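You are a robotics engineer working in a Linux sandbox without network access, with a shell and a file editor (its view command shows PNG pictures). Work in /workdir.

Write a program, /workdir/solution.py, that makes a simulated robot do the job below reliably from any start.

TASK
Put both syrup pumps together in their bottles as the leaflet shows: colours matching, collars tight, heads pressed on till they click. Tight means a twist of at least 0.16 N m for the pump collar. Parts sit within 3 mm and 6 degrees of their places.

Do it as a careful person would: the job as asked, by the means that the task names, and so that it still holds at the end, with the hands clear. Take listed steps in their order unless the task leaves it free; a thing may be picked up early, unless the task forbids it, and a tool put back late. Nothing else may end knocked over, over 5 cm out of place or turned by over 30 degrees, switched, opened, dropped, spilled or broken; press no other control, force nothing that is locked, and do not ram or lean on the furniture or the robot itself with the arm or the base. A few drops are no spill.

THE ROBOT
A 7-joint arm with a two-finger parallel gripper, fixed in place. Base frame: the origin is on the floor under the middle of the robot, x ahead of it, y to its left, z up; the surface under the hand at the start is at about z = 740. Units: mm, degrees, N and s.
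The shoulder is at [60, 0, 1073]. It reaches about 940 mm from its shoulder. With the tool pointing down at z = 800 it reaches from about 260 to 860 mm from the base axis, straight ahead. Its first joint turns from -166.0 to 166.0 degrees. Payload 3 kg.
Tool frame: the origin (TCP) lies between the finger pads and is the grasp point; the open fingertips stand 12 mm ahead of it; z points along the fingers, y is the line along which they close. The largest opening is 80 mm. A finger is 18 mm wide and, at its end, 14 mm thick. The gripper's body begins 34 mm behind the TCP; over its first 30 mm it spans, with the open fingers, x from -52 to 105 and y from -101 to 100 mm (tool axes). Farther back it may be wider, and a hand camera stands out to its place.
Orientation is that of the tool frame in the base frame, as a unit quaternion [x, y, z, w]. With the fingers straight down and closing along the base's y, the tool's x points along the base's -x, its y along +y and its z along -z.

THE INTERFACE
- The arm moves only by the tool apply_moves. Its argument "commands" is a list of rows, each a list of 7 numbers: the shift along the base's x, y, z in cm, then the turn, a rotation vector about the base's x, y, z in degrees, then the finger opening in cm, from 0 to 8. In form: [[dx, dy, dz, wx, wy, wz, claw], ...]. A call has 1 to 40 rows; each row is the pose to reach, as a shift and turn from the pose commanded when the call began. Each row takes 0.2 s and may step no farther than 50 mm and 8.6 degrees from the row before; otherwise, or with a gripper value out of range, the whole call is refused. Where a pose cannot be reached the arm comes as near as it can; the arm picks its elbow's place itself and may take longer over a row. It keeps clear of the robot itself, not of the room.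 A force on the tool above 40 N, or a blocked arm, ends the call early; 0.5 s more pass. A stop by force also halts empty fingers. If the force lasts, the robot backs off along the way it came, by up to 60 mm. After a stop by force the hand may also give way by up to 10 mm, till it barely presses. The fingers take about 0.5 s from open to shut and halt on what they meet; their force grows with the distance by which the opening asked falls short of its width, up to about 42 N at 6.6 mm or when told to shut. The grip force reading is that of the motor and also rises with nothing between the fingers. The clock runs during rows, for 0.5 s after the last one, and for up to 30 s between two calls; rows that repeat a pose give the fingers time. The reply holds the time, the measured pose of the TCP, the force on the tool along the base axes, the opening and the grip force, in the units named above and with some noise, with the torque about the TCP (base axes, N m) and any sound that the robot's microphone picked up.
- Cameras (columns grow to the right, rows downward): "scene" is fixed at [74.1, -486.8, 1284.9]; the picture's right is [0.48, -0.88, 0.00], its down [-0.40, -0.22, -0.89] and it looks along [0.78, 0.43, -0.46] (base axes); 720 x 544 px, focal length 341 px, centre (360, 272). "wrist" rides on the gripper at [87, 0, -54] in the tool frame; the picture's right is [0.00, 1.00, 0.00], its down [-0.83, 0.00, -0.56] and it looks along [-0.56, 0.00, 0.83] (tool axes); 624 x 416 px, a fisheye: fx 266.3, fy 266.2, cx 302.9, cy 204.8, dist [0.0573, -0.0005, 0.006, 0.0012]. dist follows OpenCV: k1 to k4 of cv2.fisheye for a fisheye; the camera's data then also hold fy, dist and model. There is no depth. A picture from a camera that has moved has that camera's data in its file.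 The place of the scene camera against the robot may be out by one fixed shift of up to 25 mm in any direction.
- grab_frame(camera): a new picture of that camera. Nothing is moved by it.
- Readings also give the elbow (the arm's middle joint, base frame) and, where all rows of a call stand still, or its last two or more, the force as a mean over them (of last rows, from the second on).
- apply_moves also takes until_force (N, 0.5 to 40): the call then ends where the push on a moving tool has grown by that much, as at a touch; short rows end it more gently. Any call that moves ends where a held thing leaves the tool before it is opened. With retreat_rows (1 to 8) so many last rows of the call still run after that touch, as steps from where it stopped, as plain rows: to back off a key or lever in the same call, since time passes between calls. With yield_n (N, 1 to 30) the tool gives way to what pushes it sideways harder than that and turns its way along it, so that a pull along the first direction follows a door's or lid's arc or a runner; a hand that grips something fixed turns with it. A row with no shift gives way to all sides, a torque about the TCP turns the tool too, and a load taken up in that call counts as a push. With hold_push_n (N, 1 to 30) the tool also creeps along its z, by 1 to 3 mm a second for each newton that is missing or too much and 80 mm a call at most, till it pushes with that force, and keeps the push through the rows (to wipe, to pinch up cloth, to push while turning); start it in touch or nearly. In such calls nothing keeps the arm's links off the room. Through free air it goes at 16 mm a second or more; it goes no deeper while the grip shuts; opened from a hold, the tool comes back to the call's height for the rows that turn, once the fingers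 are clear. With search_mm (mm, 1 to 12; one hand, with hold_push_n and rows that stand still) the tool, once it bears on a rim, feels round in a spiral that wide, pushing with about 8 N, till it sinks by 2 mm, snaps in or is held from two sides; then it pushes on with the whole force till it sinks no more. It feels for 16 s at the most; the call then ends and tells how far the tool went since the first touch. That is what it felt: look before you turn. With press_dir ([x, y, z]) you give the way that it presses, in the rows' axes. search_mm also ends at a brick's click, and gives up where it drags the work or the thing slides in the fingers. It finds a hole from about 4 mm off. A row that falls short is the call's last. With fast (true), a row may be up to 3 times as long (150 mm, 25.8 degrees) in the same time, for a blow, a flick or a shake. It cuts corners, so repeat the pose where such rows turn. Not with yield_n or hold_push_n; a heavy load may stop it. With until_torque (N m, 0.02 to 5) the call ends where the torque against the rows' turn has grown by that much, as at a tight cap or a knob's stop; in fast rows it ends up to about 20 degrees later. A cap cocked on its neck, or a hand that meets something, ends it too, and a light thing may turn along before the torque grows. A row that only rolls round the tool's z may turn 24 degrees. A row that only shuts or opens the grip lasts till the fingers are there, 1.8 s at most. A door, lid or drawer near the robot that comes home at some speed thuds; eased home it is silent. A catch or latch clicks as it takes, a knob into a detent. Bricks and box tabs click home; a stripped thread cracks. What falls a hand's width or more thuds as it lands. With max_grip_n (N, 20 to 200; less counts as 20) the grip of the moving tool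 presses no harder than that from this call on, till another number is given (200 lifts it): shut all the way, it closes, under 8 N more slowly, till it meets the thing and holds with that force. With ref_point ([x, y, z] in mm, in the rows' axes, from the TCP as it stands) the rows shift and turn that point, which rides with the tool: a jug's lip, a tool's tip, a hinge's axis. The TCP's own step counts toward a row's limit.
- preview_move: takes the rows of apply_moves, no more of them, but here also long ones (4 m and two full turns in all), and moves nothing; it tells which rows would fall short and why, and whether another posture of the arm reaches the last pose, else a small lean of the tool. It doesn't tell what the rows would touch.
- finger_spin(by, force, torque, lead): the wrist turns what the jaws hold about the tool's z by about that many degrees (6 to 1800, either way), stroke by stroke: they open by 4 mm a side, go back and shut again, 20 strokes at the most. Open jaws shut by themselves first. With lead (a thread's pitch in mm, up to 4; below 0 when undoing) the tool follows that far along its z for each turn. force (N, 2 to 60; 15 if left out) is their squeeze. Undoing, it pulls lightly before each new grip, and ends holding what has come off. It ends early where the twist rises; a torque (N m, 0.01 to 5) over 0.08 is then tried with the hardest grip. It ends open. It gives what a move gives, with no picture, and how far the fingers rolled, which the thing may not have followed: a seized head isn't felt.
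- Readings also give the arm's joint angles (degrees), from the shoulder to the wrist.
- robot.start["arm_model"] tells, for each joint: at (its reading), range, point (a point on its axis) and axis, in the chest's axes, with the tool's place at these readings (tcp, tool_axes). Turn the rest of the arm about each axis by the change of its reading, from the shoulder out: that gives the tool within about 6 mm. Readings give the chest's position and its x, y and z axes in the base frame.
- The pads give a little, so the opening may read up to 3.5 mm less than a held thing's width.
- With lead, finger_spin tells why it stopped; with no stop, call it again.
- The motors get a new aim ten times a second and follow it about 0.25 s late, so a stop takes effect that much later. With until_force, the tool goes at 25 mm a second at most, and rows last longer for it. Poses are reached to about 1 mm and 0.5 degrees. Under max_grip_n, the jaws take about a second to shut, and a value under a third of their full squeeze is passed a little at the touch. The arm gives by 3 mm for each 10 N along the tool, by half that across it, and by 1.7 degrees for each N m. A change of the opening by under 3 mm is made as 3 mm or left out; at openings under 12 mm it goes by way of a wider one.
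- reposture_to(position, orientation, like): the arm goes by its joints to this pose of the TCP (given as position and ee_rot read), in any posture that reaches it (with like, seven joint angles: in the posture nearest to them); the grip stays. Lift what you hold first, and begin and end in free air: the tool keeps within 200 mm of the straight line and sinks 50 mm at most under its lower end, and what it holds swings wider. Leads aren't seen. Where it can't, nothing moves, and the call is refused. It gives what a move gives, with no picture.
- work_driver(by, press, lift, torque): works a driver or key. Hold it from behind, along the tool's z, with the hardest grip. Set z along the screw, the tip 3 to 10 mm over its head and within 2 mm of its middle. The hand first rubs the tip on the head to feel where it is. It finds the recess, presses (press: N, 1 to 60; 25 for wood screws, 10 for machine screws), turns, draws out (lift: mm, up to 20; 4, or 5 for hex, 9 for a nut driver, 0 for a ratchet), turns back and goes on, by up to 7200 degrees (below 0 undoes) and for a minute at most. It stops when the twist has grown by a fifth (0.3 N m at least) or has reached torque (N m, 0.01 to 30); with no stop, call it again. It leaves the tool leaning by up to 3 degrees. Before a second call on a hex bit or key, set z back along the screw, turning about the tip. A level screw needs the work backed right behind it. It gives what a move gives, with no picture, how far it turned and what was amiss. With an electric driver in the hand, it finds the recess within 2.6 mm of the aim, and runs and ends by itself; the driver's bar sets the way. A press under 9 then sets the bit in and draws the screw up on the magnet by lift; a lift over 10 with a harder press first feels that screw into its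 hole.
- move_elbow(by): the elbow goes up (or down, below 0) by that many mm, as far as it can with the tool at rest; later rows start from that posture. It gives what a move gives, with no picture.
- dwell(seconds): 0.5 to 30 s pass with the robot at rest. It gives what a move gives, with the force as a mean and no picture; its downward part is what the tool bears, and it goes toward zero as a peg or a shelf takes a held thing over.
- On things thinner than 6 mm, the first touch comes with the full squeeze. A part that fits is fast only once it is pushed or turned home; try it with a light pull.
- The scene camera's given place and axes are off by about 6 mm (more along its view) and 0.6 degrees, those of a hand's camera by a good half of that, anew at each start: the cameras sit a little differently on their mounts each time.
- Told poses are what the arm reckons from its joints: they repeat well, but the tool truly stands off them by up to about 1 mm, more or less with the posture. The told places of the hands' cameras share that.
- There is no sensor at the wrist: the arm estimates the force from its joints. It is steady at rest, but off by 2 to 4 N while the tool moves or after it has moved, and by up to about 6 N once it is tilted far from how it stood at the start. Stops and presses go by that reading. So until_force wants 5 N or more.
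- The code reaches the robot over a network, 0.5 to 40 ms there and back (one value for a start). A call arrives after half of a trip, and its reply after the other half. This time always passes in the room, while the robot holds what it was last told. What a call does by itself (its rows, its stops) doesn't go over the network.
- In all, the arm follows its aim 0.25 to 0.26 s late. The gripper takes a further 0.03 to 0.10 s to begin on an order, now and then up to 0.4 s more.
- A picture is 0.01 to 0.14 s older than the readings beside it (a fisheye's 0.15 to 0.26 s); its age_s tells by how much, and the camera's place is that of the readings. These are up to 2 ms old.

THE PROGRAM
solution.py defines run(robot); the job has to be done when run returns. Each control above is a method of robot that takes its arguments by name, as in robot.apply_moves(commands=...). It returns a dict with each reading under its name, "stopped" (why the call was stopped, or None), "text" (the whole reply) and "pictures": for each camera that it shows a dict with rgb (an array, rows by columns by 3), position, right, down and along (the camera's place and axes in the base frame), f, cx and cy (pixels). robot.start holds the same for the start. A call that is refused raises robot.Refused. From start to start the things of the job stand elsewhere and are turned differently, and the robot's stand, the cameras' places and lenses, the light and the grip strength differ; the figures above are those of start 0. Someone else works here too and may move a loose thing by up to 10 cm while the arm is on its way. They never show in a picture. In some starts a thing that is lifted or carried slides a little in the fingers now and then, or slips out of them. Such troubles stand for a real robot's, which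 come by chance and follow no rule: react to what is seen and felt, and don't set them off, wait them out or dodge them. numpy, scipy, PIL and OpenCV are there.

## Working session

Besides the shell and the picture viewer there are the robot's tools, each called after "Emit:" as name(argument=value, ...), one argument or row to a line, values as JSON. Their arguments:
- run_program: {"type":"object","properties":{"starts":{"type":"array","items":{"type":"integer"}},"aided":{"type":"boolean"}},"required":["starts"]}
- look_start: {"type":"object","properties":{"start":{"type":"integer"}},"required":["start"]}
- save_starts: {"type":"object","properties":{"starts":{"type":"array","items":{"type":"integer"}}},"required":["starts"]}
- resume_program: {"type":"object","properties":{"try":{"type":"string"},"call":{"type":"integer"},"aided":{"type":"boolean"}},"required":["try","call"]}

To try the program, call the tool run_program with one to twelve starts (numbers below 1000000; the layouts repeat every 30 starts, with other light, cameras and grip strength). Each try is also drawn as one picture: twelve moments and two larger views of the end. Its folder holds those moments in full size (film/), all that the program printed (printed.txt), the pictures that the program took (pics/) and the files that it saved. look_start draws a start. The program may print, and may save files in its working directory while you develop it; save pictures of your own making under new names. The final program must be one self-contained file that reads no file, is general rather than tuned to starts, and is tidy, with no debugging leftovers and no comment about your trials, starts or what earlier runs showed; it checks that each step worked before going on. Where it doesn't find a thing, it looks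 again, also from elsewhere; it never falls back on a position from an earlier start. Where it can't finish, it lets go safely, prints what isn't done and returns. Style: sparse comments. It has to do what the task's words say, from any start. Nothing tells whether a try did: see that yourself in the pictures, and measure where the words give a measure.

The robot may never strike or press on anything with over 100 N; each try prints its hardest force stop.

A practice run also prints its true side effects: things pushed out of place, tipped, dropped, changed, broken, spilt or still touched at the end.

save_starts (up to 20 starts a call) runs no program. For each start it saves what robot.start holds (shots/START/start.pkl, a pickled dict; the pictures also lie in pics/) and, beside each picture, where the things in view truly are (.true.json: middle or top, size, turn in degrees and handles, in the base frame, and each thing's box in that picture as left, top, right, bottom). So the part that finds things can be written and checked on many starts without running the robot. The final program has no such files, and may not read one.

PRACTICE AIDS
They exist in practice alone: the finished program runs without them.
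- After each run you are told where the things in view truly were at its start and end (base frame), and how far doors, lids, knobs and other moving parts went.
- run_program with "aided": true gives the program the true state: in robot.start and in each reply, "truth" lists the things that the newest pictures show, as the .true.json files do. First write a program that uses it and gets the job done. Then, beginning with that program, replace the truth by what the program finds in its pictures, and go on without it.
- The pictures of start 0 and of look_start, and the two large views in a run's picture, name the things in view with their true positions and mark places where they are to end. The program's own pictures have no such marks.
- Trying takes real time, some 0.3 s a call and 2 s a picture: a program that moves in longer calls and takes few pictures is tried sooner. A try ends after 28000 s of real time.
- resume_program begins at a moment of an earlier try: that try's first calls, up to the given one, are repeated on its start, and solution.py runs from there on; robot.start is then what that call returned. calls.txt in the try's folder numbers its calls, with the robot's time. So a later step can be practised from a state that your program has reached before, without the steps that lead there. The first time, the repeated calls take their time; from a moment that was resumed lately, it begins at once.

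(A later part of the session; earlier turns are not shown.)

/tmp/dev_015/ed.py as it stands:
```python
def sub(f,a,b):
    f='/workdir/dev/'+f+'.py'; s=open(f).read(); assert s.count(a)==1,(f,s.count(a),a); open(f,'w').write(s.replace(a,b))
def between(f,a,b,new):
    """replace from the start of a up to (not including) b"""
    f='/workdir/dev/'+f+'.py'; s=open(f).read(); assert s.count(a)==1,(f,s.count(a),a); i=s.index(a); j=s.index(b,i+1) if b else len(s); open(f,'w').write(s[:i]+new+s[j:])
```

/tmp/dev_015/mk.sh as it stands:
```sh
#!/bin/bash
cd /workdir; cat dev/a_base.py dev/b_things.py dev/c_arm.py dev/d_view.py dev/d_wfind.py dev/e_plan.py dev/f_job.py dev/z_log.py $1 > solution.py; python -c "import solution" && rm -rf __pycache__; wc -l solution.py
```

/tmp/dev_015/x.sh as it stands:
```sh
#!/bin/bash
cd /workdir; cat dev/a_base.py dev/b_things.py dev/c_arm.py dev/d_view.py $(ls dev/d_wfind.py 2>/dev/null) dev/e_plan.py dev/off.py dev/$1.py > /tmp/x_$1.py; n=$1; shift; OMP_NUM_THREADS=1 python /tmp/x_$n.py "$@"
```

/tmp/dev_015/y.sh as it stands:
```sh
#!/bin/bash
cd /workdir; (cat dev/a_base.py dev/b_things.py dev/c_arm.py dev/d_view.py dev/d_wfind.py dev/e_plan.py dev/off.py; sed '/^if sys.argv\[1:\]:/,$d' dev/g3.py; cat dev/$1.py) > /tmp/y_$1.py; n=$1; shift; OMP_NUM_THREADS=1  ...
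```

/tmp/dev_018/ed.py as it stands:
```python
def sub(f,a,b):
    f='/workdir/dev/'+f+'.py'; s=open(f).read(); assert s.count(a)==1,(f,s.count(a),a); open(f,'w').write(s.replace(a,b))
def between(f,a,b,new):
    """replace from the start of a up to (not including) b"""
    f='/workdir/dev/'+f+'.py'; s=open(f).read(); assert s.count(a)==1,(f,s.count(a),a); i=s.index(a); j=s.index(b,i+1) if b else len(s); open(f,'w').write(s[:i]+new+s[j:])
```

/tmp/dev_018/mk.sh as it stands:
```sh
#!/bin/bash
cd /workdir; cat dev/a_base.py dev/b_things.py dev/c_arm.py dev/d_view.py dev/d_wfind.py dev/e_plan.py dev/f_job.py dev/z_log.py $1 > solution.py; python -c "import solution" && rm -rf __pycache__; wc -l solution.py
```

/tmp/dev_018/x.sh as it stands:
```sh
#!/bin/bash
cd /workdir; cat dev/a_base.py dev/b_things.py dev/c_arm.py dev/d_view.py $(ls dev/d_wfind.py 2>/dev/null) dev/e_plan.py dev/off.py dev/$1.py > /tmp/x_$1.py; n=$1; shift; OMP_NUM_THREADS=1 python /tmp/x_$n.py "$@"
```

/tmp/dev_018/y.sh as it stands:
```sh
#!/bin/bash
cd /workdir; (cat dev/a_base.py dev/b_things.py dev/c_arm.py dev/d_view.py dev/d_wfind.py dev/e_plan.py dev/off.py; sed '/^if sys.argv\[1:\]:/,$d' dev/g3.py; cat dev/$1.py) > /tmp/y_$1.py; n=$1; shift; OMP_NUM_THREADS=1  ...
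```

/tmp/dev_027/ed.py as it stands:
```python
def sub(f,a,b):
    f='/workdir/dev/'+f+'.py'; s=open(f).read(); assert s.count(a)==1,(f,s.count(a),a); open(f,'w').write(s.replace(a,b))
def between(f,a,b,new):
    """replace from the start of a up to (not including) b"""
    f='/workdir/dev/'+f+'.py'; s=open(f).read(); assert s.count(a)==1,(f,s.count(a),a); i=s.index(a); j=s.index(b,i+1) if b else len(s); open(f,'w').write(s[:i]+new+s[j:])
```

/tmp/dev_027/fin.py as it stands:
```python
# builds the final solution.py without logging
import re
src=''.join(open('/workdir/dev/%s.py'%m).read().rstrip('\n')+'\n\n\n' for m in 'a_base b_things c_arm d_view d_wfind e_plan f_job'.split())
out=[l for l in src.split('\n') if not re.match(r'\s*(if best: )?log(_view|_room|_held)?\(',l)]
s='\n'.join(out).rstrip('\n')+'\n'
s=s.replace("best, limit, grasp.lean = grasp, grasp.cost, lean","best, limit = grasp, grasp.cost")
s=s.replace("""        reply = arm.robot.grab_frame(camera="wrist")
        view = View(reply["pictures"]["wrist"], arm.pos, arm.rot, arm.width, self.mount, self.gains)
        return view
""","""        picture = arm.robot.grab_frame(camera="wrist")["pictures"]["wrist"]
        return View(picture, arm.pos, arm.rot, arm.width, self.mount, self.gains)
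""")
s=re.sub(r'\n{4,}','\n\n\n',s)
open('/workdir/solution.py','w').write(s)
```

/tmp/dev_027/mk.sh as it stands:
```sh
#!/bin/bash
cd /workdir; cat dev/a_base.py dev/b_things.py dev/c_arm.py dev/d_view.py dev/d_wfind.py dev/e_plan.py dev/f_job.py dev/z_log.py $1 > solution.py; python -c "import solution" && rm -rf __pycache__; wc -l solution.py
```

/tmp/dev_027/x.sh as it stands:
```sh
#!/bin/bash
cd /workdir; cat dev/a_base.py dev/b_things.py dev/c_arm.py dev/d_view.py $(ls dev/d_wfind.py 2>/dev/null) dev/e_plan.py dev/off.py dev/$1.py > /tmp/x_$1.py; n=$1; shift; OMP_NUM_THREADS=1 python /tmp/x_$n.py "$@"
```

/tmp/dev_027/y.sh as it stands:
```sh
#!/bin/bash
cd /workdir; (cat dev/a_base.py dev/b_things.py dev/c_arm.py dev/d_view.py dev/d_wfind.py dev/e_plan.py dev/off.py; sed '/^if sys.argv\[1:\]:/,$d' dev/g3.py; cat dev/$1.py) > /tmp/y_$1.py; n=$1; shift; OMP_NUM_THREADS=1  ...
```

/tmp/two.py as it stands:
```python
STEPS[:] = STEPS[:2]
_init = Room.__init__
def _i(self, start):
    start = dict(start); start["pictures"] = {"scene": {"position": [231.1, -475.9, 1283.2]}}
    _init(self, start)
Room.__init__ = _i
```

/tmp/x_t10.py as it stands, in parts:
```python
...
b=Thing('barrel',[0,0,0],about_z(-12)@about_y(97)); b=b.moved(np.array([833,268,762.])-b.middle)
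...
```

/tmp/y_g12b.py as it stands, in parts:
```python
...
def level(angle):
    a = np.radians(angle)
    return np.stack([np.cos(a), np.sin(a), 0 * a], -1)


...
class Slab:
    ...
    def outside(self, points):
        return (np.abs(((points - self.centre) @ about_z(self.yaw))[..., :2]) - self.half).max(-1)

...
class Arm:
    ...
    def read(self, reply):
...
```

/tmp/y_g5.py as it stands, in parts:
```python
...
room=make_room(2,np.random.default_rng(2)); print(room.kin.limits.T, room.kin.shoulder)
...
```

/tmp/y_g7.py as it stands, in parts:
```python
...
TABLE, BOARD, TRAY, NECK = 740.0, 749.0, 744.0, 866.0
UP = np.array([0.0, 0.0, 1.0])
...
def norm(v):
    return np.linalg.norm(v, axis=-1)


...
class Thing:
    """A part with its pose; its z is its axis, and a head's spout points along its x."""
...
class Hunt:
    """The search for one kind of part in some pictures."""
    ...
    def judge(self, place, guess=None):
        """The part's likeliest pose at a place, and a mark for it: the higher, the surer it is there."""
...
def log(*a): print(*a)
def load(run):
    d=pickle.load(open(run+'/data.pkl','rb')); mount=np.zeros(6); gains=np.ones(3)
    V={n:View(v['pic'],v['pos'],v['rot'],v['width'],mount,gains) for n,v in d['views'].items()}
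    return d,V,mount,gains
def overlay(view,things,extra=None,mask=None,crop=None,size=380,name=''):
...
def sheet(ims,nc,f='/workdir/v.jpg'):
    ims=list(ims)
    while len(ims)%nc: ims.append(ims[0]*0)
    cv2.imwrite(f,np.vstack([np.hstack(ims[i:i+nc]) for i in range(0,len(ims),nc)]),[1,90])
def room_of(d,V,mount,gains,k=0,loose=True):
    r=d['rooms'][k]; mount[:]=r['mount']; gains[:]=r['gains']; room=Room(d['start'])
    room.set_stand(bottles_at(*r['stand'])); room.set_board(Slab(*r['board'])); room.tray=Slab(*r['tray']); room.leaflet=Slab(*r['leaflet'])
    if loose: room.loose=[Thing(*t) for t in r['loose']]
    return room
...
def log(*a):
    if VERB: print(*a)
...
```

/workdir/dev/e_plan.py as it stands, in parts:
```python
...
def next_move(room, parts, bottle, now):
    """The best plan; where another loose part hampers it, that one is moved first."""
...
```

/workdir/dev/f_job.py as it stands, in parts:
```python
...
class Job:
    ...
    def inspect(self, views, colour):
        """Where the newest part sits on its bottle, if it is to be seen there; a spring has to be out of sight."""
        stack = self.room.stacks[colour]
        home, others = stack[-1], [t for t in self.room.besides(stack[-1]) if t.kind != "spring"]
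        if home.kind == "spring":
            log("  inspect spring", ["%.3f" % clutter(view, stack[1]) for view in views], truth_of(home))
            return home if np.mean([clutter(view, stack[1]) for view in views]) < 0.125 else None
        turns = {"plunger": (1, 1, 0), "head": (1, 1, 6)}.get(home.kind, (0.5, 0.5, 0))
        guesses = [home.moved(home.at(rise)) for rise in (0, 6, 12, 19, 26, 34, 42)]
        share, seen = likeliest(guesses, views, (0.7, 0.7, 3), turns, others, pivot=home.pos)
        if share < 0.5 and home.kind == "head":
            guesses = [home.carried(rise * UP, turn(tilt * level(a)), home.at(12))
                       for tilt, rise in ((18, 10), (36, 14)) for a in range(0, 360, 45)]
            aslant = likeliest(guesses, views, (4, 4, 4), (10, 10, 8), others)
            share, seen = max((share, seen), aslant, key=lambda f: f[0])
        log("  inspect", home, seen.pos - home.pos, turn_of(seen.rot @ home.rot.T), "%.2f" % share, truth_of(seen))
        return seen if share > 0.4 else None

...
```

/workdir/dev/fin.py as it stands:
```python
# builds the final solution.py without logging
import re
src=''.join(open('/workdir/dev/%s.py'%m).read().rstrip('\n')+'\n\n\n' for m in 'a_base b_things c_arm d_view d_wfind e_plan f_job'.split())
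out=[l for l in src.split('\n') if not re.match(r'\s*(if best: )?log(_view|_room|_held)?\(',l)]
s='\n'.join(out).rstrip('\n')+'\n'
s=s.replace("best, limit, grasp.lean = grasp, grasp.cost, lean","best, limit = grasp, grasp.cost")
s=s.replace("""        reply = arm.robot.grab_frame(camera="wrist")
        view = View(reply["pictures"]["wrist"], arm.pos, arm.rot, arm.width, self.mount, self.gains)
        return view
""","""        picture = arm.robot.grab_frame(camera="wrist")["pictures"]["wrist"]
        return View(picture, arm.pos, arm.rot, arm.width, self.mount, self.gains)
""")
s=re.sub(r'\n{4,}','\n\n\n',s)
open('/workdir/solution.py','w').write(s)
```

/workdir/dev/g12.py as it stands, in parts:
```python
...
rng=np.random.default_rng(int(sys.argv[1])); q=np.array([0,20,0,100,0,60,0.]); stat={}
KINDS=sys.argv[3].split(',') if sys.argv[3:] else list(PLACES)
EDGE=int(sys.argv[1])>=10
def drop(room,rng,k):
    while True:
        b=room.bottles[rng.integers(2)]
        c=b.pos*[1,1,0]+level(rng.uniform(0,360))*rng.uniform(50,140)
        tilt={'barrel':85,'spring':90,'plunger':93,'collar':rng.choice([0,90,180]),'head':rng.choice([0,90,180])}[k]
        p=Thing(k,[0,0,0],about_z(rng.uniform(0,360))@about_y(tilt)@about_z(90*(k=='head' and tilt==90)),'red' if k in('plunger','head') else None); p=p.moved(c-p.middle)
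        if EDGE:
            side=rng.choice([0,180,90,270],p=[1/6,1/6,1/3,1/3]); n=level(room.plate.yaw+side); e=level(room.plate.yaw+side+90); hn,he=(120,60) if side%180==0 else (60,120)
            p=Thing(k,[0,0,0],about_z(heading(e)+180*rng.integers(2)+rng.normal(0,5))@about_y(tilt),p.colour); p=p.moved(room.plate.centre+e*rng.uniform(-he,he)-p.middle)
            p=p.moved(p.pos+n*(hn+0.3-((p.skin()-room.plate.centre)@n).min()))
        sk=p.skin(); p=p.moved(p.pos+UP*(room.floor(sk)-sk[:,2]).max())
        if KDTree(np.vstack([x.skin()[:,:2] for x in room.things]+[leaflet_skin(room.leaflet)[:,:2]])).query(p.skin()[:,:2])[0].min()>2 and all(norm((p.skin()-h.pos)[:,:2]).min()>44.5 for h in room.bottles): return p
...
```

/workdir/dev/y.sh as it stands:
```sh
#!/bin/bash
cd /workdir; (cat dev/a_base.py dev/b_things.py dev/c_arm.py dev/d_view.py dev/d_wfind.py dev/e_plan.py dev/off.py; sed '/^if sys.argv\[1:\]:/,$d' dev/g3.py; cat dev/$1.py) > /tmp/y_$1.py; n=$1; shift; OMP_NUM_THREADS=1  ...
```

```bash
cd /workdir; cat dev/d_wfind.py | sed -n '/^SPOTS/,$p'; python - <<'EOF'
import pickle
d=pickle.load(open('/workdir/runs/032_start20/data.pkl','rb')); last=None
for i,v in d['views'].items():
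    c=[(t['name'][:10],t['centre'],t['tilt']) for t in v['truth'] if 'spring' in t['name']]
    if c!=last and i>25: print(i,c)
    last=c
EOF
```

```text
SPOTS = {"barrel": (8, -18, 13.5), "spring": (5, 15, 7.7), "plunger": (5, 22, 7.2), "collar": (12, 16.5, 21.5),
         "head": (10, 12, 17)}


def resting(room, kind, colour, place):
    """The ways in which a part may rest at a place, each as a list of poses."""
    _, height, lift = SPOTS[kind]
    ground = np.array([*place[:2], room.floor(place)])
    yaws = np.arange(0, 180 if kind == "spring" else 360, {"barrel": 6.0, "head": 10.0}.get(kind, 15.0))
    ways = [[Thing(kind, ground + lift * UP - height * level(a), about_z(a) @ about_y(90) @ about_z(roll), colour)
             for a in yaws] for roll in ((73, -73) if kind == "head" else [0])]
    if kind != "barrel":
        ways.append([Thing(kind, ground, about_z(a), colour) for a in (yaws if kind == "head" else [0.0])])
    if kind == "head":
        ways.append([head.flipped() for head in ways[-1]])
    return ways


def search(views, images, poses, shifts):
    """Scores of the poses, each with its own shifts, by how much the part stands out along its outline."""
    pos, rot, shape = np.array([p.pos for p in poses]), np.array([p.rot for p in poses]), poses[0].shape
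    middle = np.array([p.middle for p in poses])[:, None]
    total, count = 0, 0
    for view, image in zip(views, images):
        local, normals, _, outline = shape.contour(((view.eye - pos)[:, None] @ rot)[:, 0], 5.0)
        distance = norm(middle[0, 0] - view.eye)
        moves = (view.project(middle + shifts) - view.project(middle))[:, :, None]
        inner, outer = (pick(image, view.project((local + d * normals) @ rot.transpose(0, 2, 1) + pos[:, None])[:, None]
                             + moves) for d in (-2.8, 2.2 + distance / 300))
        contrast = np.clip(inner - outer, -0.5, 1)
        weight = outline[:, None] / outline.sum(1)[:, None, None] * 300 / distance
        total = total + (weight * np.nan_to_num(contrast)).sum(2)
        count = count + (weight * np.isfinite(contrast)).sum(2)
    return total / ((count if shape.spout is None else count.max()) + 0.4)


def best_pose(views, images, poses):
    kind = poses[0].kind
    steps = np.arange(-12.0, 13, 3)
    along, across = grid(np.arange(-28.0, 29, 4) if kind == "barrel" else steps, steps)
    yaws = np.array([heading(p.axis) for p in poses])[:, None]
    shifts = along[:, None] * level(yaws) + across[:, None] * level(yaws + 90)
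    scores = search(views, images, poses, shifts)
    i, j = np.unravel_index(scores.argmax(), scores.shape)
    part = poses[i].carried(shifts[i, j], np.eye(3))
    lying, across = abs(part.axis[2]) < 0.7, np.cross(UP, part.axis)
    swings = itertools.product([0, -4, 4][:1 + 2 * (lying or kind == "head")], [0, -7, 7][:1 + 2 * lying],
                               [0, -14, 14][:1 + 2 * (lying and kind == "head")])
    poses = [part.carried(0, about_z(a) @ turn(b * across) @ turn(c * part.axis), part.at(SPOTS[kind][1]))
             for a, b, c in swings]
    shifts = np.stack(grid(*[np.arange(-4.5, 5, 1.5)] * 2, [-6.0, -3, 0, 3] if len(views) > 1 else [0.0]), 1)
    scores = search(views, images, poses, np.tile(shifts, (len(poses), 1, 1))) - np.abs(shifts[:, 2]) / 300
    i, j = np.unravel_index(scores.argmax(), scores.shape)
    score, part = scores[i, j], poses[i].carried(shifts[j], np.eye(3))
    if kind == "spring" and abs(part.axis[2]) < 0.7:
        # a long edge scores as well beyond the ends
        score -= max(0, search(views, images, [part], np.outer([-32, 32], part.axis)[None]).max())
    return score, part


def settle(room, part, views, others):
    """The exact pose of a part that rests on the table."""
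    if abs(part.axis[2]) < 0.95:
        options = dict(shifts=(5, 5, 3), turns=(5, 5, 5), others=others, pivot=part.at(SPOTS[part.kind][1]))
        part = adjust(part, views, **options)
        slides = (0, -6, 6, -12, 12, -18, 18)[:7 if part.kind == "barrel" else 3]
        return likeliest([part.moved(part.at(s)) for s in slides], views, reaches=(4, 2.5, 1.5, 1), **options)[1]
    spin = (0, 0, 8 * (part.kind == "head"))
    part = adjust(part, views, (5, 5, 4 * (len(views) > 1)), spin, others)
    drops = room.floor(part.pos + 4 * level(np.arange(0, 360, 45.0))) - part.skin()[:, 2].min()
    part = adjust(part.carried(drops[np.abs(drops).argmin()] * UP, np.eye(3)), views, (3, 3, 0), spin, others,
                  reaches=(3, 2, 1))
    share = support([part], views, others)[0]
    if share < 0.75 and part.kind in ("collar", "head") and len(views) > 1:
        # it may stand aslant on an edge
        aslant = [part.carried(3 * UP, turn(12 * level(a)), part.middle) for a in range(0, 360, 90)]
        part = max((share + 0.12, part), likeliest(aslant, views, (4, 4, 4), (10, 10, spin[2]), others),
                   key=lambda f: f[0])[1]
    return part


def coils(view, spring):
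    """How clearly a picture shows stripes of the spring's pitch on it."""
    side = heading((view.eye - spring.pos) @ spring.rot)
    a, h = np.meshgrid(side + np.arange(-60, 61, 12.0), np.arange(1, 29.1, 0.5), indexing="ij")
    pixels = view.project((7 * level(a) + h[..., None] * UP) @ spring.rot.T + spring.pos).astype(np.float32)
    light = cv2.remap(view.map("light"), pixels[..., 0], pixels[..., 1], cv2.INTER_CUBIC)
    light -= ndimage.gaussian_filter1d(light, 4, 1)
    return 1.4 * np.abs((light * np.exp(2j * np.pi * h / 4.5)).mean(1)).mean() / (light.std() + 0.02)


def holed(views, collar):
    """How well the pictures bear out that the small hole is in a collar's top, from -1 to 1."""
    r, a = grid((1.5, 4, 12, 15), np.arange(0, 360, 15.0))
    total, count, face = 0, 0.2, (r[:, None] * level(a)) @ collar.rot.T
    for view, (height, side) in itertools.product(views, ((0, -1), (33, 1))):
        middle = collar.at(height)
        weight = ramp(side * unit(view.eye - middle) @ collar.axis, 0.25, 0.55)
        weight *= pick(view.map("open"), view.project(middle))
        light = pick(view.map("light"), view.project(middle + face))
        dark = np.percentile(light[r > 8], 25) - np.percentile(light[r < 8], 15)
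        total, count = total + side * weight * (2 * ramp(dark, 0.15, 0.4) - 1), count + weight
    return total / count


def clutter(view, barrel):
    """How much fine detail a picture shows in a barrel's mouth."""
    light = cv2.GaussianBlur(view.map("light"), (0, 0), 0.8) - cv2.GaussianBlur(view.map("light"), (0, 0), 2.5)
    r, a = grid(np.arange(1.0, 7), np.arange(0, 360, 10.0))
    return pick(light, view.project(barrel.at(14) + r[:, None] * level(a))).std()


def nearest_views(views, place, count=5):
    worth = [pick(v.map("open"), v.project(place)) / norm(v.eye - place) for v in views]
    return [views[i] for i in np.argsort(worth)[::-1][:count] if worth[i] > 0]


class Hunt:
    """The search for one kind of part in some pictures."""

    def __init__(self, room, views, kind, colour):
        self.room, self.views, self.kind, self.colour, self.others = room, views, kind, colour, room.things
        cue = cue_of(Thing(kind, UP, None, colour))
        alike = [t for t in self.others if colour in (None, t.colour)]
        sheet = leaflet_edges(room.leaflet, 6, 30 if colour else 0)[0]
        self.images = {v: v.masked(cue, alike, sheet) for v in views}

    def places(self, centre, half):
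        """Where something like the part shows within a square, the likeliest first."""
        points, plan = from_above(self.views, self.images.values(), centre, half, 4, (754, 766), SPOTS[self.kind][0])
        plan[np.abs(norm(points - self.room.kin.shoulder[:2]) - 600) > 370] = 0
        peaks = (plan == ndimage.maximum_filter(plan, 7)) & (plan > 0.04)
        worth = plan[peaks] / (1 + (norm(points[peaks] - centre[:2]) / 400) ** 2)
        found = []
        for place in points[peaks][np.argsort(-worth)[:10]]:
            score, part = max(self.poses(np.append(place, 760)), key=lambda f: f[0], default=(0, None))
            if score > 0.15:
                found.append((score / (1 + (norm(place - centre[:2]) / 700) ** 2), part.at(SPOTS[self.kind][1])))
        return [place for _, place in sorted(found, key=lambda f: -f[0])]

    def poses(self, place):
        views = nearest_views(self.views, place)
        return [best_pose(views, [self.images[v] for v in views], poses)
                for poses in resting(self.room, self.kind, self.colour, place) if views]

    def judge(self, place, guess=None):
        """The part's likeliest pose at a place, and a mark for it: the higher, the surer it is there."""
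        best, poses, views = (0, None), self.poses(place), nearest_views(self.views, place)
        if guess and poses:
            poses.append((min(poses, key=lambda f: abs(abs(f[1].axis[2]) - abs(guess.axis[2])))[0], guess))
        if self.kind == "collar":
            poses += [(score, part.flipped()) for score, part in poses]
        for score, part in poses:
            if score > 0.6 * max(s for s, _ in poses):
                part = settle(self.room, part, views, self.others)
                if not self.colour and any(t.blocks(part.middle, part.middle[None] + 0.1, 1) for t in self.room.loose):
                    continue
                mark = score + support([part], views, self.others)[0] + 0.07 * (abs(part.axis[2]) > 0.9)
                if self.kind == "spring":
                    mark += np.mean([coils(view, part) for view in views[:2]]) + 0.2
                if self.kind == "collar":
                    mark += 0.15 * (holed(views, part) - 0.6)
                sunk = (self.room.floor(part.skin(), -3) - part.skin()[:, 2]).max()
                mark += 0.15 * (self.kind in ("head", "barrel")) - 0.2 * ramp(sunk, 3, 7)
                log("     judge", part, part.middle, part.axis * 10, "%.2f %.2f" % (score, mark), "sunk", sunk)
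                best = max(best, (mark, part), key=lambda f: f[0])
        return best


34 [('pump sprin', [551.0, -287.0, 764.0], 0), ('pump sprin', [629.0, 106.0, 763.0], 0)]
45 [('pump sprin', [545.0, 87.0, 912.0], 0), ('pump sprin', [629.0, 106.0, 763.0], 0)]
46 [('pump sprin', [545.0, 86.0, 853.0], 0), ('pump sprin', [629.0, 106.0, 763.0], 0)]
62 [('pump sprin', [545.0, 85.0, 853.0], 0), ('pump sprin', [629.0, 105.0, 763.0], 0)]
```

```bash
cd /workdir; python - <<'EOF'
import glob,re,collections,numpy as np
S=collections.defaultdict(list)
for f in glob.glob('runs/0[1-3][0-9]_*/log.txt'):
    if int(f[5:8])<18: continue
    for l in open(f):
        m=re.match(r'\s+inspect (?:red |green )?(\w+) \[(.*?)\] \[(.*?)\] ([\d.]+) err \[(.*?)\]',l)
        if m and m[1]!='spring':
            e=np.linalg.norm([float(x) for x in m[5].split()]); S[m[1],e<6].append((float(m[4]),f[5:-8]))
for k in sorted(S):
    v=sorted(S[k]); print(k,len(v),'low' if k[1] else 'high',v[:6] if k[1] else v[-7:], 'median',v[len(v)//2][0])
EOF
grep -n "TRAY" dev/[a-f]_*.py; sed -n '/^def support/,/^def /p;/^def likeliest/,/^def /p' dev/d_view.py
```

```text
('barrel', np.False_) 9 high [(0.32, '032_start3'), (0.35, '032_start12'), (0.4, '032_start0'), (0.4, '032_start0'), (0.4, '032_start0'), (0.42, '032_start0'), (0.42, '032_start0')] median 0.4
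('barrel', np.True_) 144 low [(0.78, '032_start17'), (0.79, '018_start13'), (0.79, '018_start3'), (0.79, '019_start20'), (0.79, '019_start22'), (0.79, '019_start28')] median 0.83
('collar', np.True_) 133 low [(0.85, '021_start44'), (0.86, '018_start15'), (0.86, '021_start43'), (0.86, '021_start46'), (0.87, '019_start20'), (0.87, '020_start32')] median 0.93
('head', np.False_) 1 high [(0.27, '018_start3')] median 0.27
('head', np.True_) 111 low [(0.7, '019_start22'), (0.7, '021_start44'), (0.71, '020_start31'), (0.72, '018_start17'), (0.72, '019_start27'), (0.72, '021_start44')] median 0.79
('plunger', np.False_) 6 high [(0.3, '032_start11'), (0.32, '032_start2'), (0.36, '032_start13'), (0.37, '032_start20'), (0.39, '032_start12'), (0.41, '032_start12')] median 0.37
('plunger', np.True_) 120 low [(0.65, '018_start11'), (0.66, '019_start21'), (0.66, '019_start23'), (0.67, '018_start14'), (0.67, '020_start54'), (0.68, '018_start13')] median 0.73
dev/a_base.py:12:TABLE, BOARD, TRAY, NECK = 740.0, 749.0, 744.0, 866.0
dev/c_arm.py:125:        self.plate = Slab(*stand_pose(things), (240, 120), TRAY)
dev/f_job.py:94:            tray, board = find_slab(views, "blue", TRAY, centre), find_slab(views, "wood", BOARD, centre)
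def likeliest(guesses, views, shifts, turns, others=(), **options):
    """The support and the pose of the guess that adjusts best; the first clear one is taken."""
    best = (-1, None)
    for guess in guesses:
        thing = adjust(guess, views, shifts, turns, others, **options)
        best = max(best, (support([thing], views, others)[0], thing), key=lambda f: f[0])
        if best[0] > 0.8:
            break
    return best


def support(things, views, others=()):
def support(things, views, others=()):
    """The share of the things' contours that the pictures bear out, and the share that could show."""
    matches = [Match(view, thing, [t for t in (*things, *others) if t is not thing], 2.5)
               for thing in things for view in views]
    good = sum((m.weight * (np.abs(m.offset) < 2 * m.scatter - 0.3)).sum() for m in matches if m.count)
    count = sum(m.count for m in matches)
    return good / (count + 5), count / (sum(m.full for m in matches) + 1e-9)
```

```bash
cd /workdir/dev; python - <<'EOF'
from ed import *
sub('a_base','TABLE, BOARD, TRAY, NECK = 740.0, 749.0, 744.0, 866.0','TABLE, BOARD, TRAY, PLATE, NECK = 740.0, 749.0, 744.0, 748.0, 866.0')
sub('c_arm','(240, 120), TRAY)','(240, 120), PLATE)')
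sub('f_job','return seen if share > 0.4 else None','return seen if share > (0.4 if home.kind == "head" else 0.53) else None')
EOF
cd ..; cat > dev/t15.py <<'EOF'
ims=[]
for run,at in (('032_start20',(629,106,763)),('032_start27',(542,162,763)),('032_start8',(689,-16,763)),('032_start0',(533,79,763))):
    d,V,mount,gains=load('runs/'+run); room=room_of(d,V,mount,gains); at=np.array(at,float)
    room.loose=[t for t in room.loose if t.kind not in('barrel','spring')]
    for s in room.stacks.values(): s.append(Thing('barrel',[*s[0].pos[:2],866]))
    ids=[i for i,v in d['views'].items() if any(norm(t['centre']-at)<3 for t in v['truth'])]; ids=list(range(ids[0],ids[0]+8)); ids=[i for i in ids if i in V]
    print(run,ids)
    for group in (ids[:4],ids):
        m,p=Hunt(room,[V[i] for i in group],'spring',None).judge(at)
    sp=Thing('spring',at-15*UP)
    ims+=[overlay(V[i],[sp] if k==0 else [],crop=(at,60),size=250,name=run[4:]+' %d'%i) for k,i in enumerate((ids+ids)[:6])]
sheet(ims,6)
EOF
dev/x.sh t15
```

```text
032_start20 [34, 35, 36, 37, 38, 39, 40, 41]
     judge spring [634.3  97.9 754.4] [-6.   8.   0.1] 0.38 1.03 sunk 1.4084711798241187
     judge spring [629.6 103.3 763. ] [ 0.  0. 10.] 0.35 0.88 sunk 0.0
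     judge spring [635.   98.8 756.7] [-7.4  6.7  0.9] 0.36 1.00 sunk 0.30147946007127757
     judge spring [629.8 103.5 763. ] [ 0.  0. 10.] 0.34 1.03 sunk 0.0
032_start27 [32, 33, 34, 35, 36, 37, 38, 39]
     judge spring [542.2 170.7 755.8] [-0.6  9.9 -1.2] 0.23 0.88 sunk 1.7135538774036831
     judge spring [541.7 161.  763. ] [ 0.  0. 10.] 0.27 0.97 sunk 0.0
     judge spring [542.4 170.9 761.6] [ 0.4  9.8 -1.9] 0.24 1.12 sunk -3.2792638472031967
     judge spring [542.  161.2 763. ] [ 0.  0. 10.] 0.34 1.46 sunk 0.0
032_start8 [37, 38, 39, 40, 41, 42, 43, 44]
     judge spring [682.  -25.9 756.4] [5.1 8.5 1.3] 0.39 0.98 sunk 1.2632161994933995
     judge spring [688.3 -16.9 763. ] [ 0.  0. 10.] 0.40 1.19 sunk 0.0
     judge spring [688.8 -25.  750.8] [-0.4  9.9  1.7] 0.27 0.85 sunk 7.346725341092451
     judge spring [688.5 -16.4 763. ] [ 0.  0. 10.] 0.42 1.56 sunk 0.0
032_start0 [57, 58, 59, 60, 61, 62, 63, 64]
     judge spring [542.2  80.2 756.5] [-8.3  5.6 -0.1] 0.28 1.05 sunk -0.6765714401102514
     judge spring [532.2  79.6 755. ] [ 0.  0. 10.] 0.25 0.76 sunk 8.0
     judge spring [537.1  84.9 751.9] [6.3 7.8 0.4] 0.21 0.83 sunk 4.028081108736615
     judge spring [531.9  79.2 763. ] [ 0.  0. 10.] 0.30 1.32 sunk 0.0
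```

View /workdir/v.jpg

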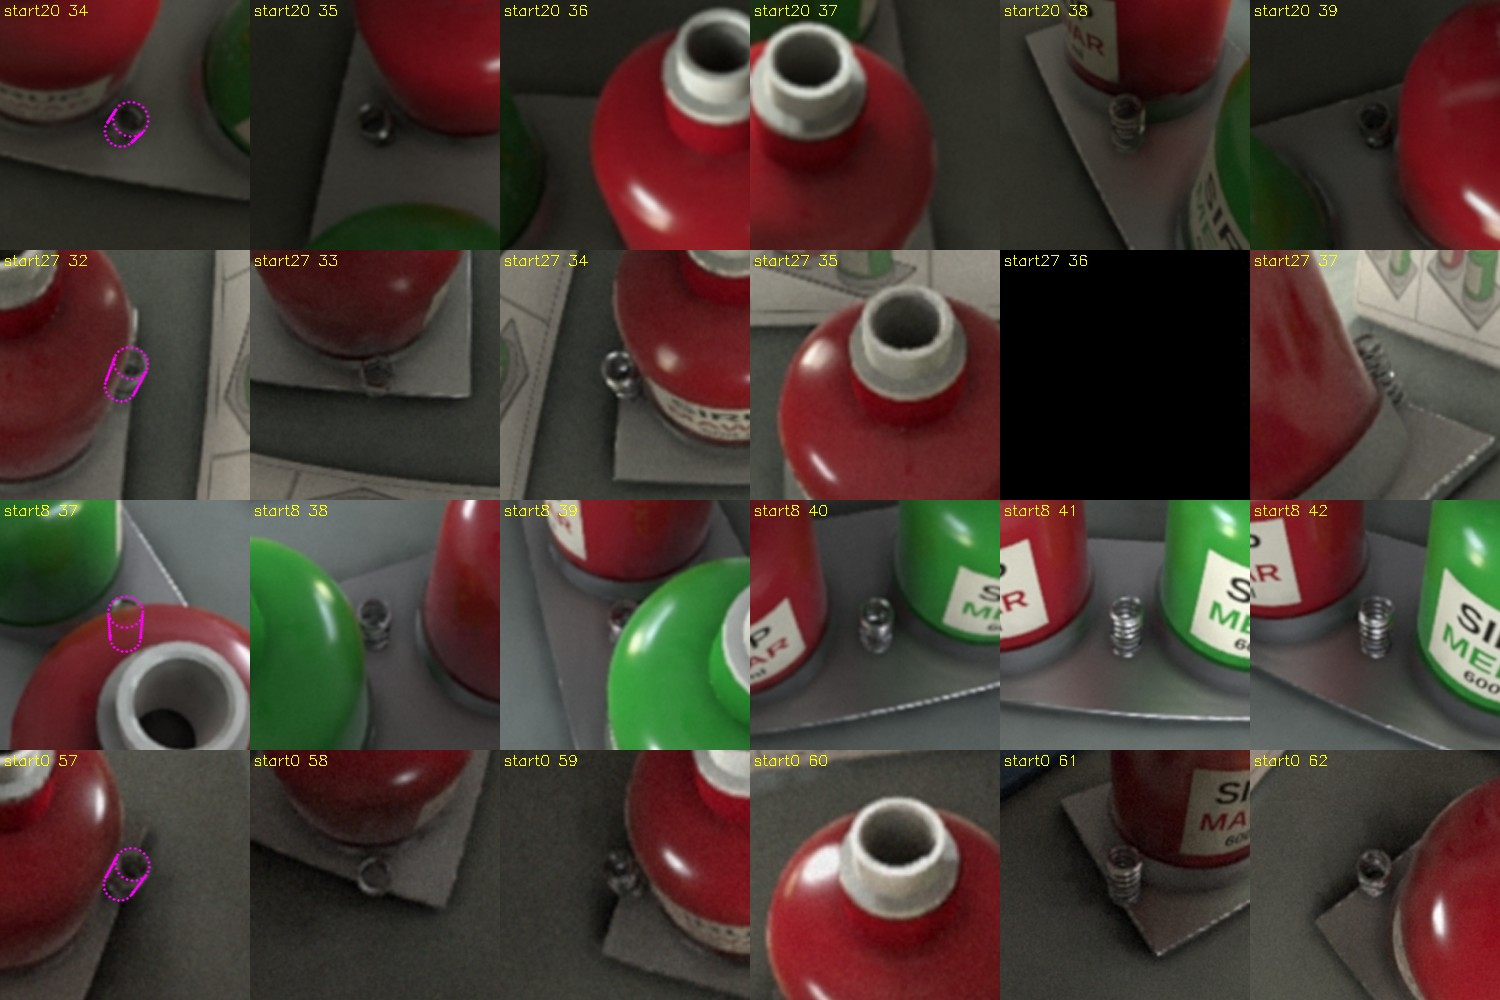

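```bash
cd /workdir; rm -f /tmp/drop_*.pkl; python - <<'EOF'
s=open('dev/g12.py').read()
s=s.replace("        if EDGE:","""        if UPRIGHT:
            p=Thing(k,b.pos*[1,1,0]+level(rng.uniform(0,360))*rng.uniform(53,75),None,p.colour)
            if room.plate.outside(p.pos)>-2: continue
        if EDGE:""").replace("EDGE=int(sys.argv[1])>=10","EDGE=20>int(sys.argv[1])>=10; UPRIGHT=int(sys.argv[1])>=20")
open('dev/g12.py','w').write(s); open('dev/g12b.py','w').write(s)
EOF
timeout 1 dev/y.sh g12b 21 0 >/dev/null 2>&1; sed -i 's/(tilt < 51) \& (roll/(tilt < 51 + 15 * (not fitting)) \& (roll/' /tmp/y_g12b.py; grep -c "15 \* (not fitting)" /tmp/y_g12b.py
(timeout 570 dev/y.sh g12 21 60 spring,plunger > /tmp/g12_1.txt &  OMP_NUM_THREADS=1 timeout 570 python /tmp/y_g12b.py 21 60 spring,plunger > /tmp/g12_2.txt; wait); tail -qn1 /tmp/g12_1.txt /tmp/g12_2.txt; paste <(cut -d' ' -f1-5 /tmp/g12_1.txt) /tmp/g12_2.txt | grep fail | cut -c1-130
```

```text
1
10 14 spring fail  [-104.  -36.] gap 3 ax [0. 0. 1.] r776 91s
9 13 plunger fail  [-3.  3.] gap 7 ax [0. 0. 1.] r606 178s
2 17 spring fail 	2 17 spring fail  [13. 28.] gap 5 ax [0. 0. 1.] r681 111s
8 17 spring fail 	8 17 spring fail  [-116.   -6.] gap 3 ax [0. 0. 1.] r808 94s
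9 13 plunger fail 	9 13 plunger fail  [-3.  3.] gap 7 ax [0. 0. 1.] r606 178s
10 14 spring fail 	
```

```bash
cd /workdir; uptime; ps aux --sort=-%cpu | head -4 | cut -c1-150; cat /tmp/g12_1.txt | cut -c1-100; cat > dev/g17.py <<'EOF'
import cProfile,pstats
q=np.array([0,20,0,100,0,60,0.])
room,p,b=pickle.load(open('/tmp/drop_21_2.pkl','rb')); p=[t for t in room.loose if norm(t.pos-p.pos)<.1][0]
cProfile.run('next_move(room,[p],b,q)','/tmp/prof'); pstats.Stats('/tmp/prof').sort_stats('cumtime').print_stats(12)
EOF
timeout 400 dev/y.sh g17 | tail -18 | cut -c1-140
```

```text
 05:33:19 up 12:06,  0 users,  load average: 1.73, 1.80, 1.98
USER       PID %CPU %MEM    VSZ   RSS TTY      STAT START   TIME COMMAND
root      5339  0.8  0.0      0     0 ?        I    Dec26   3:42 [kdamond.0]
root         1  0.5  0.3  66744 14380 ?        S<Ll Dec26   4:13 /process_api --firecracker-init --addr 0.0.0.0:2024 --max-ws-buffer-size 32768 --bloc
0 8 spring ok 7 [-99.  58.] gap 17 ax [0. 0. 1.] r801 4s
1 23 plunger ok 13 [-102.  -38.] gap 3 ax [0. 0. 1.] r780 15s
2 17 spring fail  [13. 28.] gap 5 ax [0. 0. 1.] r681 107s
3 28 plunger ok 12 [90. 51.] gap 6 ax [0. 0. 1.] r765 22s
4 9 spring ok 22 [-27. -51.] gap 10 ax [0. 0. 1.] r759 17s
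5 8 plunger ok 10 [ 70. -57.] gap 6 ax [0. 0. 1.] r617 8s
6 3 spring ok 10 [-104.   52.] gap 15 ax [0. 0. 1.] r562 5s
7 24 plunger ok 23 [ -2. -25.] gap 13 ax [0. 0. 1.] r613 31s
8 17 spring fail  [-116.   -6.] gap 3 ax [0. 0. 1.] r808 83s
9 13 plunger fail  [-3.  3.] gap 7 ax [0. 0. 1.] r606 157s
10 14 spring fail  [-104.  -36.] gap 3 ax [0. 0. 1.] r776 91s
   Ordered by: cumulative time
   List reduced from 170 to 12 due to restriction <12>

   ncalls  tottime  percall  cumtime  percall filename:lineno(function)
        1    0.000    0.000   78.651   78.651 {built-in method builtins.exec}
        1    0.000    0.000   78.651   78.651 <string>:1(<module>)
        1    0.000    0.000   78.651   78.651 /tmp/y_g17.py:1408(next_move)
        2    0.000    0.000   78.651   39.326 /tmp/y_g17.py:1401(best_plan)
        6    0.839    0.140   78.648   13.108 /tmp/y_g17.py:1233(grasps)
     3088   52.023    0.017   63.694    0.021 /tmp/y_g17.py:326(box_gap)
        4    0.000    0.000   50.528   12.632 /tmp/y_g17.py:1404(<genexpr>)
        2    0.000    0.000   50.528   25.264 /tmp/y_g17.py:1390(best_move)
        2    0.002    0.001   50.528   25.264 /tmp/y_g17.py:1347(holds_for_moving)
        4    0.000    0.000   28.124    7.031 /tmp/y_g17.py:1403(<genexpr>)
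        2    0.001    0.000   28.124   14.062 /tmp/y_g17.py:1284(best_grasp)
     3678    1.127    0.000   12.932    0.004 /tmp/y_g17.py:404(height)
```

```bash
cd /workdir
timeout 500 dev/y.sh g16; dev/mk.sh /tmp/two.py
```

```text
push [606.5 -43.4 759.3] [101.    1.7   0. ] [-0.2  0.6 -0.8] 19s
grasp [812.8 -25.3 754.6] cost 9.0 span 23.6 tip [721.8 -43.  746.6] -> [721.8 -43.  746.6] in board by -17 0s
push [600.2 -32.6 757.5] [51.  2.  0.] [-0.4  0.6 -0.7] 19s
grasp [789.   -5.2 759.5] cost 17.1 span 27.1 tip [667.3 -31.5 746.6] -> [664.6 -12.1 746.7] in board by -48 1s
2099 solution.py
```

Emit:
resume_program(
  try="027_start86",
  call=46,
  aided=true,
)

```text
start 86: the program ran to its end; ended at 430 s after 117 calls; force stops 0; side effects: none; picture: runs/033_start86/film.png
truly, at the start (base frame, mm): syrup stand middle [654.0, 53.0, 803.0], turned 9.0 degrees; pump barrel middle [661.0, -309.0, 761.0], turned 7.0 degrees; pump spring middle [574.0, -139.0, 764.0], turned -77.0 degrees; red plunger middle [746.0, -280.0, 774.0], turned 103.0 degrees; pump barrel middle [434.0, -205.0, 755.0], turned 81.0 degrees; pump spring middle [617.0, -328.0, 764.0], turned -80.0 degrees; green plunger middle [802.0, -142.0, 765.0], turned 98.0 degrees; pump collar middle [670.0, 330.0, 760.0], turned 90.0 degrees; red pump head middle [555.0, 430.0, 756.0], turned 90.0 degrees; pump collar middle [670.0, 430.0, 760.0], turned 90.0 degrees; green pump head middle [555.0, 330.0, 756.0], turned 90.0 degrees; syrup pump leaflet middle [337.0, 103.0, 873.0], turned 89.0 degrees; drying board middle [610.0, -200.0, 782.0], turned 90.0 degrees
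truly, at the end (base frame, mm): syrup stand middle [654.0, 53.0, 803.0], turned 9.0 degrees; pump barrel middle [716.0, 63.0, 819.0], turned -70.0 degrees; pump spring middle [574.0, -139.0, 764.0], turned -77.0 degrees; red plunger middle [746.0, -280.0, 774.0], turned 103.0 degrees; pump barrel middle [593.0, 43.0, 819.0], turned -117.0 degrees; pump spring middle [617.0, -328.0, 764.0], turned -80.0 degrees; green plunger middle [802.0, -142.0, 765.0], turned 98.0 degrees; pump collar middle [670.0, 330.0, 760.0], turned 90.0 degrees; red pump head middle [555.0, 430.0, 756.0], turned 90.0 degrees; pump collar middle [670.0, 430.0, 760.0], turned 90.0 degrees; green pump head middle [555.0, 330.0, 756.0], turned 90.0 degrees; drying board middle [610.0, -200.0, 782.0], turned 90.0 degrees; syrup pump leaflet middle [337.0, 103.0, 873.0], turned 89.0 degrees; pump tray middle [610.0, 380.0, 746.0], turned 90.0 degrees
  MOVE by push barrel [681.5 -20.5 752.2] [671.8   2.9 765.5] [ 10. -24.   0.] [-2.6  6.2 -7.4] [-2.9  6.9  6.
  MOVE by push barrel [688.9 -35.3 752.2] [608.6 -41.7 756.5] [50.9  2.7  0. ] [-0.2  3.1 -9.5] [ 0.5 -9.5 -3.
  MOVE barrel [9.8 2.1 0.6] [727.2 -37.1 762.2] 23.6 43.7 cost 25.4 [ 657.9 -204.5  778.5] real 516
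```

```bash
cd /workdir; python dev/fin.py; python dev/lint.py; python -c "import solution" && rm -rf __pycache__; wc -l solution.py; grep -nE "log\(|truth|print\(|open\(" solution.py | grep -v wide_open; diff dev/final_027.py solution.py | grep '^>' | cut -c3- | head -150; cp solution.py dev/final_034.py
```

```text
unused def run
unused attr outline 722
2025 solution.py
670:            return np.log(self.rgb.mean(2) + 25)
682:            return np.log(np.minimum(np.minimum(r, g), b) + 20) / 0.3
2021:        print(f"Stopped because {trouble}. Not done: {left}.")
TABLE, BOARD, TRAY, PLATE, NECK = 740.0, 749.0, 744.0, 748.0, 866.0
        self.plate = Slab(*stand_pose(things), (240, 120), PLATE)
    side, skew, tilt, back = grid((-90, 90), np.arange(-24.0, 25, 8), np.arange(-51.0, 52, 3), (0, 3, 6, 8))
    pos = part.middle - back[:, None] * unit(rot[:, :, 2] * [1, 1, 0])
    return pos, rot, each * part.shape.high, skew, 0 * each, 7 + np.abs(skew) / 3 + np.abs(tilt) / 25 + back
def times_failed(room, pos, rot):
    alike = [(norm(pos - f.pos) < 14) & (np.abs(rot[:, :, 1] @ f.rot[:, 1]) > 0.9) for f in room.failed]
    return sum(alike, np.zeros(len(pos)))


    cost += 6 * times_failed(room, pos, rot)
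    edges = [slab.rim(2) - depth * UP for slab in room.slabs for depth in np.arange(2.5, slab.top - TABLE, 3)]
    firm = KDTree(np.vstack([t.skin() for t in room.holders + room.bottles] + [leaflet_skin(room.leaflet), *edges]))
def work_area(room):
    """The rectangle that the work spans; the table reaches at least that far."""
    return Slab(about_z(room.leaflet.yaw) @ (first + last) / 2, room.leaflet.yaw, (last - first)[:2], TABLE)


def free_spots(room, part):
    """Poses of the part on flat and empty ground, the best first."""
    ground = work_area(room)
def ways_out(room, part):
    """Level shifts that bring a part away from the tall things and meet nothing, the best first."""
    cloud, skin, ground = room.points([part]), part.skin(), work_area(room)
    near, tall = KDTree(cloud), KDTree(cloud[cloud[:, 2] > 795, :2])
    angles = np.add.outer([0, 90, 180, 270], [0, -10, 10]) if abs(part.axis[2]) < 0.7 else np.arange(0, 360, 20)
    angle, length = grid(heading(part.axis) + angles.ravel(), np.arange(20, part.shape.high - part.shape.low + 50, 25))
    shifts, marks = length[:, None] * level(angle), part.at(np.array([part.shape.low, HOLDS[part.kind][0]]))
    gain = tall.query((marks + shifts[:, None])[..., :2])[0].max(1) - tall.query(marks[:, :2])[0].max()
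    for i in np.argsort(length / 3 - np.minimum(gain, 45)):
        path = skin + np.linspace(0, 1, 16)[:, None, None] * shifts[i]
        gaps, heights = near.query(path)[0].min(1), (path[..., 2] - room.floor(path)).min(1)
        free = gaps.min() > min(gaps[0], 4) - 1.5 and heights.min() > min(heights[0], 0) - 1.5
        if free and gain[i] > 3 and ground.outside(part.middle + shifts[i]) < 0:
            yield shifts[i]


def pusher(room, part, shift, now):
    """The pose behind a part from which the shut fingers best push it by a shift, and their stroke."""
    way, cloud, skin, boxes = unit(shift), room.points([part]), part.skin(), hand_boxes(0)
    yaw, tilt, roll, aside = grid(np.arange(0, 360, 15.0), np.arange(-48.0, 49, 6), (0, -9, 9), (0, -5, 5, -10, 10))
    rot = about_z(heading(way) + yaw) @ about_y(tilt) @ about_x(roll) @ DOWN
    back = 5 + np.abs(way @ rot) @ [10, 15, 6]
    rear = part.middle + ((skin - part.middle) @ way).min() * way
    pos = rear - np.outer(back, way) + np.outer(aside, np.cross(UP, way)) - 7 * rot[:, :, 2]
    stroke = shift + 6 * way
    pos[:, 2] += 1.5 - np.min([room.height(pos + share * stroke, rot, 0) for share in (0, 0.5, 1)], 0)
    cost = np.abs(tilt) / 15 + np.abs(roll) / 4 + np.abs(aside) / 2 + 3 * np.abs(np.sin(np.radians(2 * yaw)))
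    low = skin[skin[:, 2] < part.middle[2] + 2]
    i = np.flatnonzero((box_gap(low, pos + 17 * way, rot, *boxes, 1.0) < -2.5) & (times_failed(room, pos, rot) == 0))
    stops = [(0, 0), (1, 0), (0, RUN_IN), (1, RUN_IN), (0.5, 0), (0.25, 0), (0.75, 0), (0, 20), (1, 20)]
    for k, (share, out) in enumerate(stops):
        at, points = pos + share * stroke - out * rot[:, :, 2], cloud if share else np.vstack([cloud, skin])
        if len(i):
            i = i[box_gap(points, at[i], rot[i], *boxes, 2.0) > 1]
        if len(i) and k < 4:
            cost[i] += posture_cost(room, at[i], rot[i], now) / 4
            i = i[np.isfinite(cost[i])]
    if not len(i):
        return None
    best = i[cost[i].argmin()]
    return Grasp(part, pos[best], rot[best], 0), stroke


def best_push(room, parts, now):
    """For parts that no grasp gets at: a push that frees one, or at least brings it nearer to the open."""
    pushes = (pusher(room, part, shift, now) for part in parts for shift in ways_out(room, part))
    tried = []
    for start, stroke in itertools.islice(filter(None, pushes), 6):
        tried.append((start, stroke))
        with room.without(start.part):
            if holds_for_moving(room, start.part.moved(start.part.pos + stroke - 6 * unit(stroke)), now, 0):
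                return start, stroke
    if not tried:
        raise Lost(f"there is no way to take the {parts[0]}")
    return tried[0]


        """The best grasp on a part for this bottle; what lies badly or in the way is first brought elsewhere."""
        for _ in range(7):
            grasp, end = next_move(self.room, parts, self.room.stacks[colour][0], self.arm.q) or (None, None)
            if grasp is None:
                self.push(*best_push(self.room, parts, self.arm.q))
            elif end is None:
            else:
                self.take(grasp)
                self.lift()
                self.lay_down(end)
    def push(self, start, stroke):
        """Slides a part along the table with the fingertips and looks where it has got to."""
        arm, part, run_in = self.arm, start.part, RUN_IN * start.rot[:, 2]
        arm.fingers(0)
        arm.travel(start.pos - run_in, start.rot, run_in)
        self.room.forget(part)
        self.scout.untouched = False
        if arm.line(start.pos, step=3, until_force=8) and norm(arm.pos - start.pos) > 2.5:
            self.room.failed.append(start)
            raise Moved(f"the fingers met something beside the {part}")
        arm.line(start.pos + stroke, step=3, until_force=13)
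        arm.shift(-4 * unit(stroke))
        guess = part.moved(part.pos + (arm.pos - start.pos) * [1, 1, 0])
        arm.withdraw()
        mark, seen = self.scout.study(guess)
        if self.scout.note(mark, seen) and norm(seen.middle - part.middle) < 6:
            self.room.failed.append(start)

        return seen if share > (0.4 if home.kind == "head" else 0.53) else None
```

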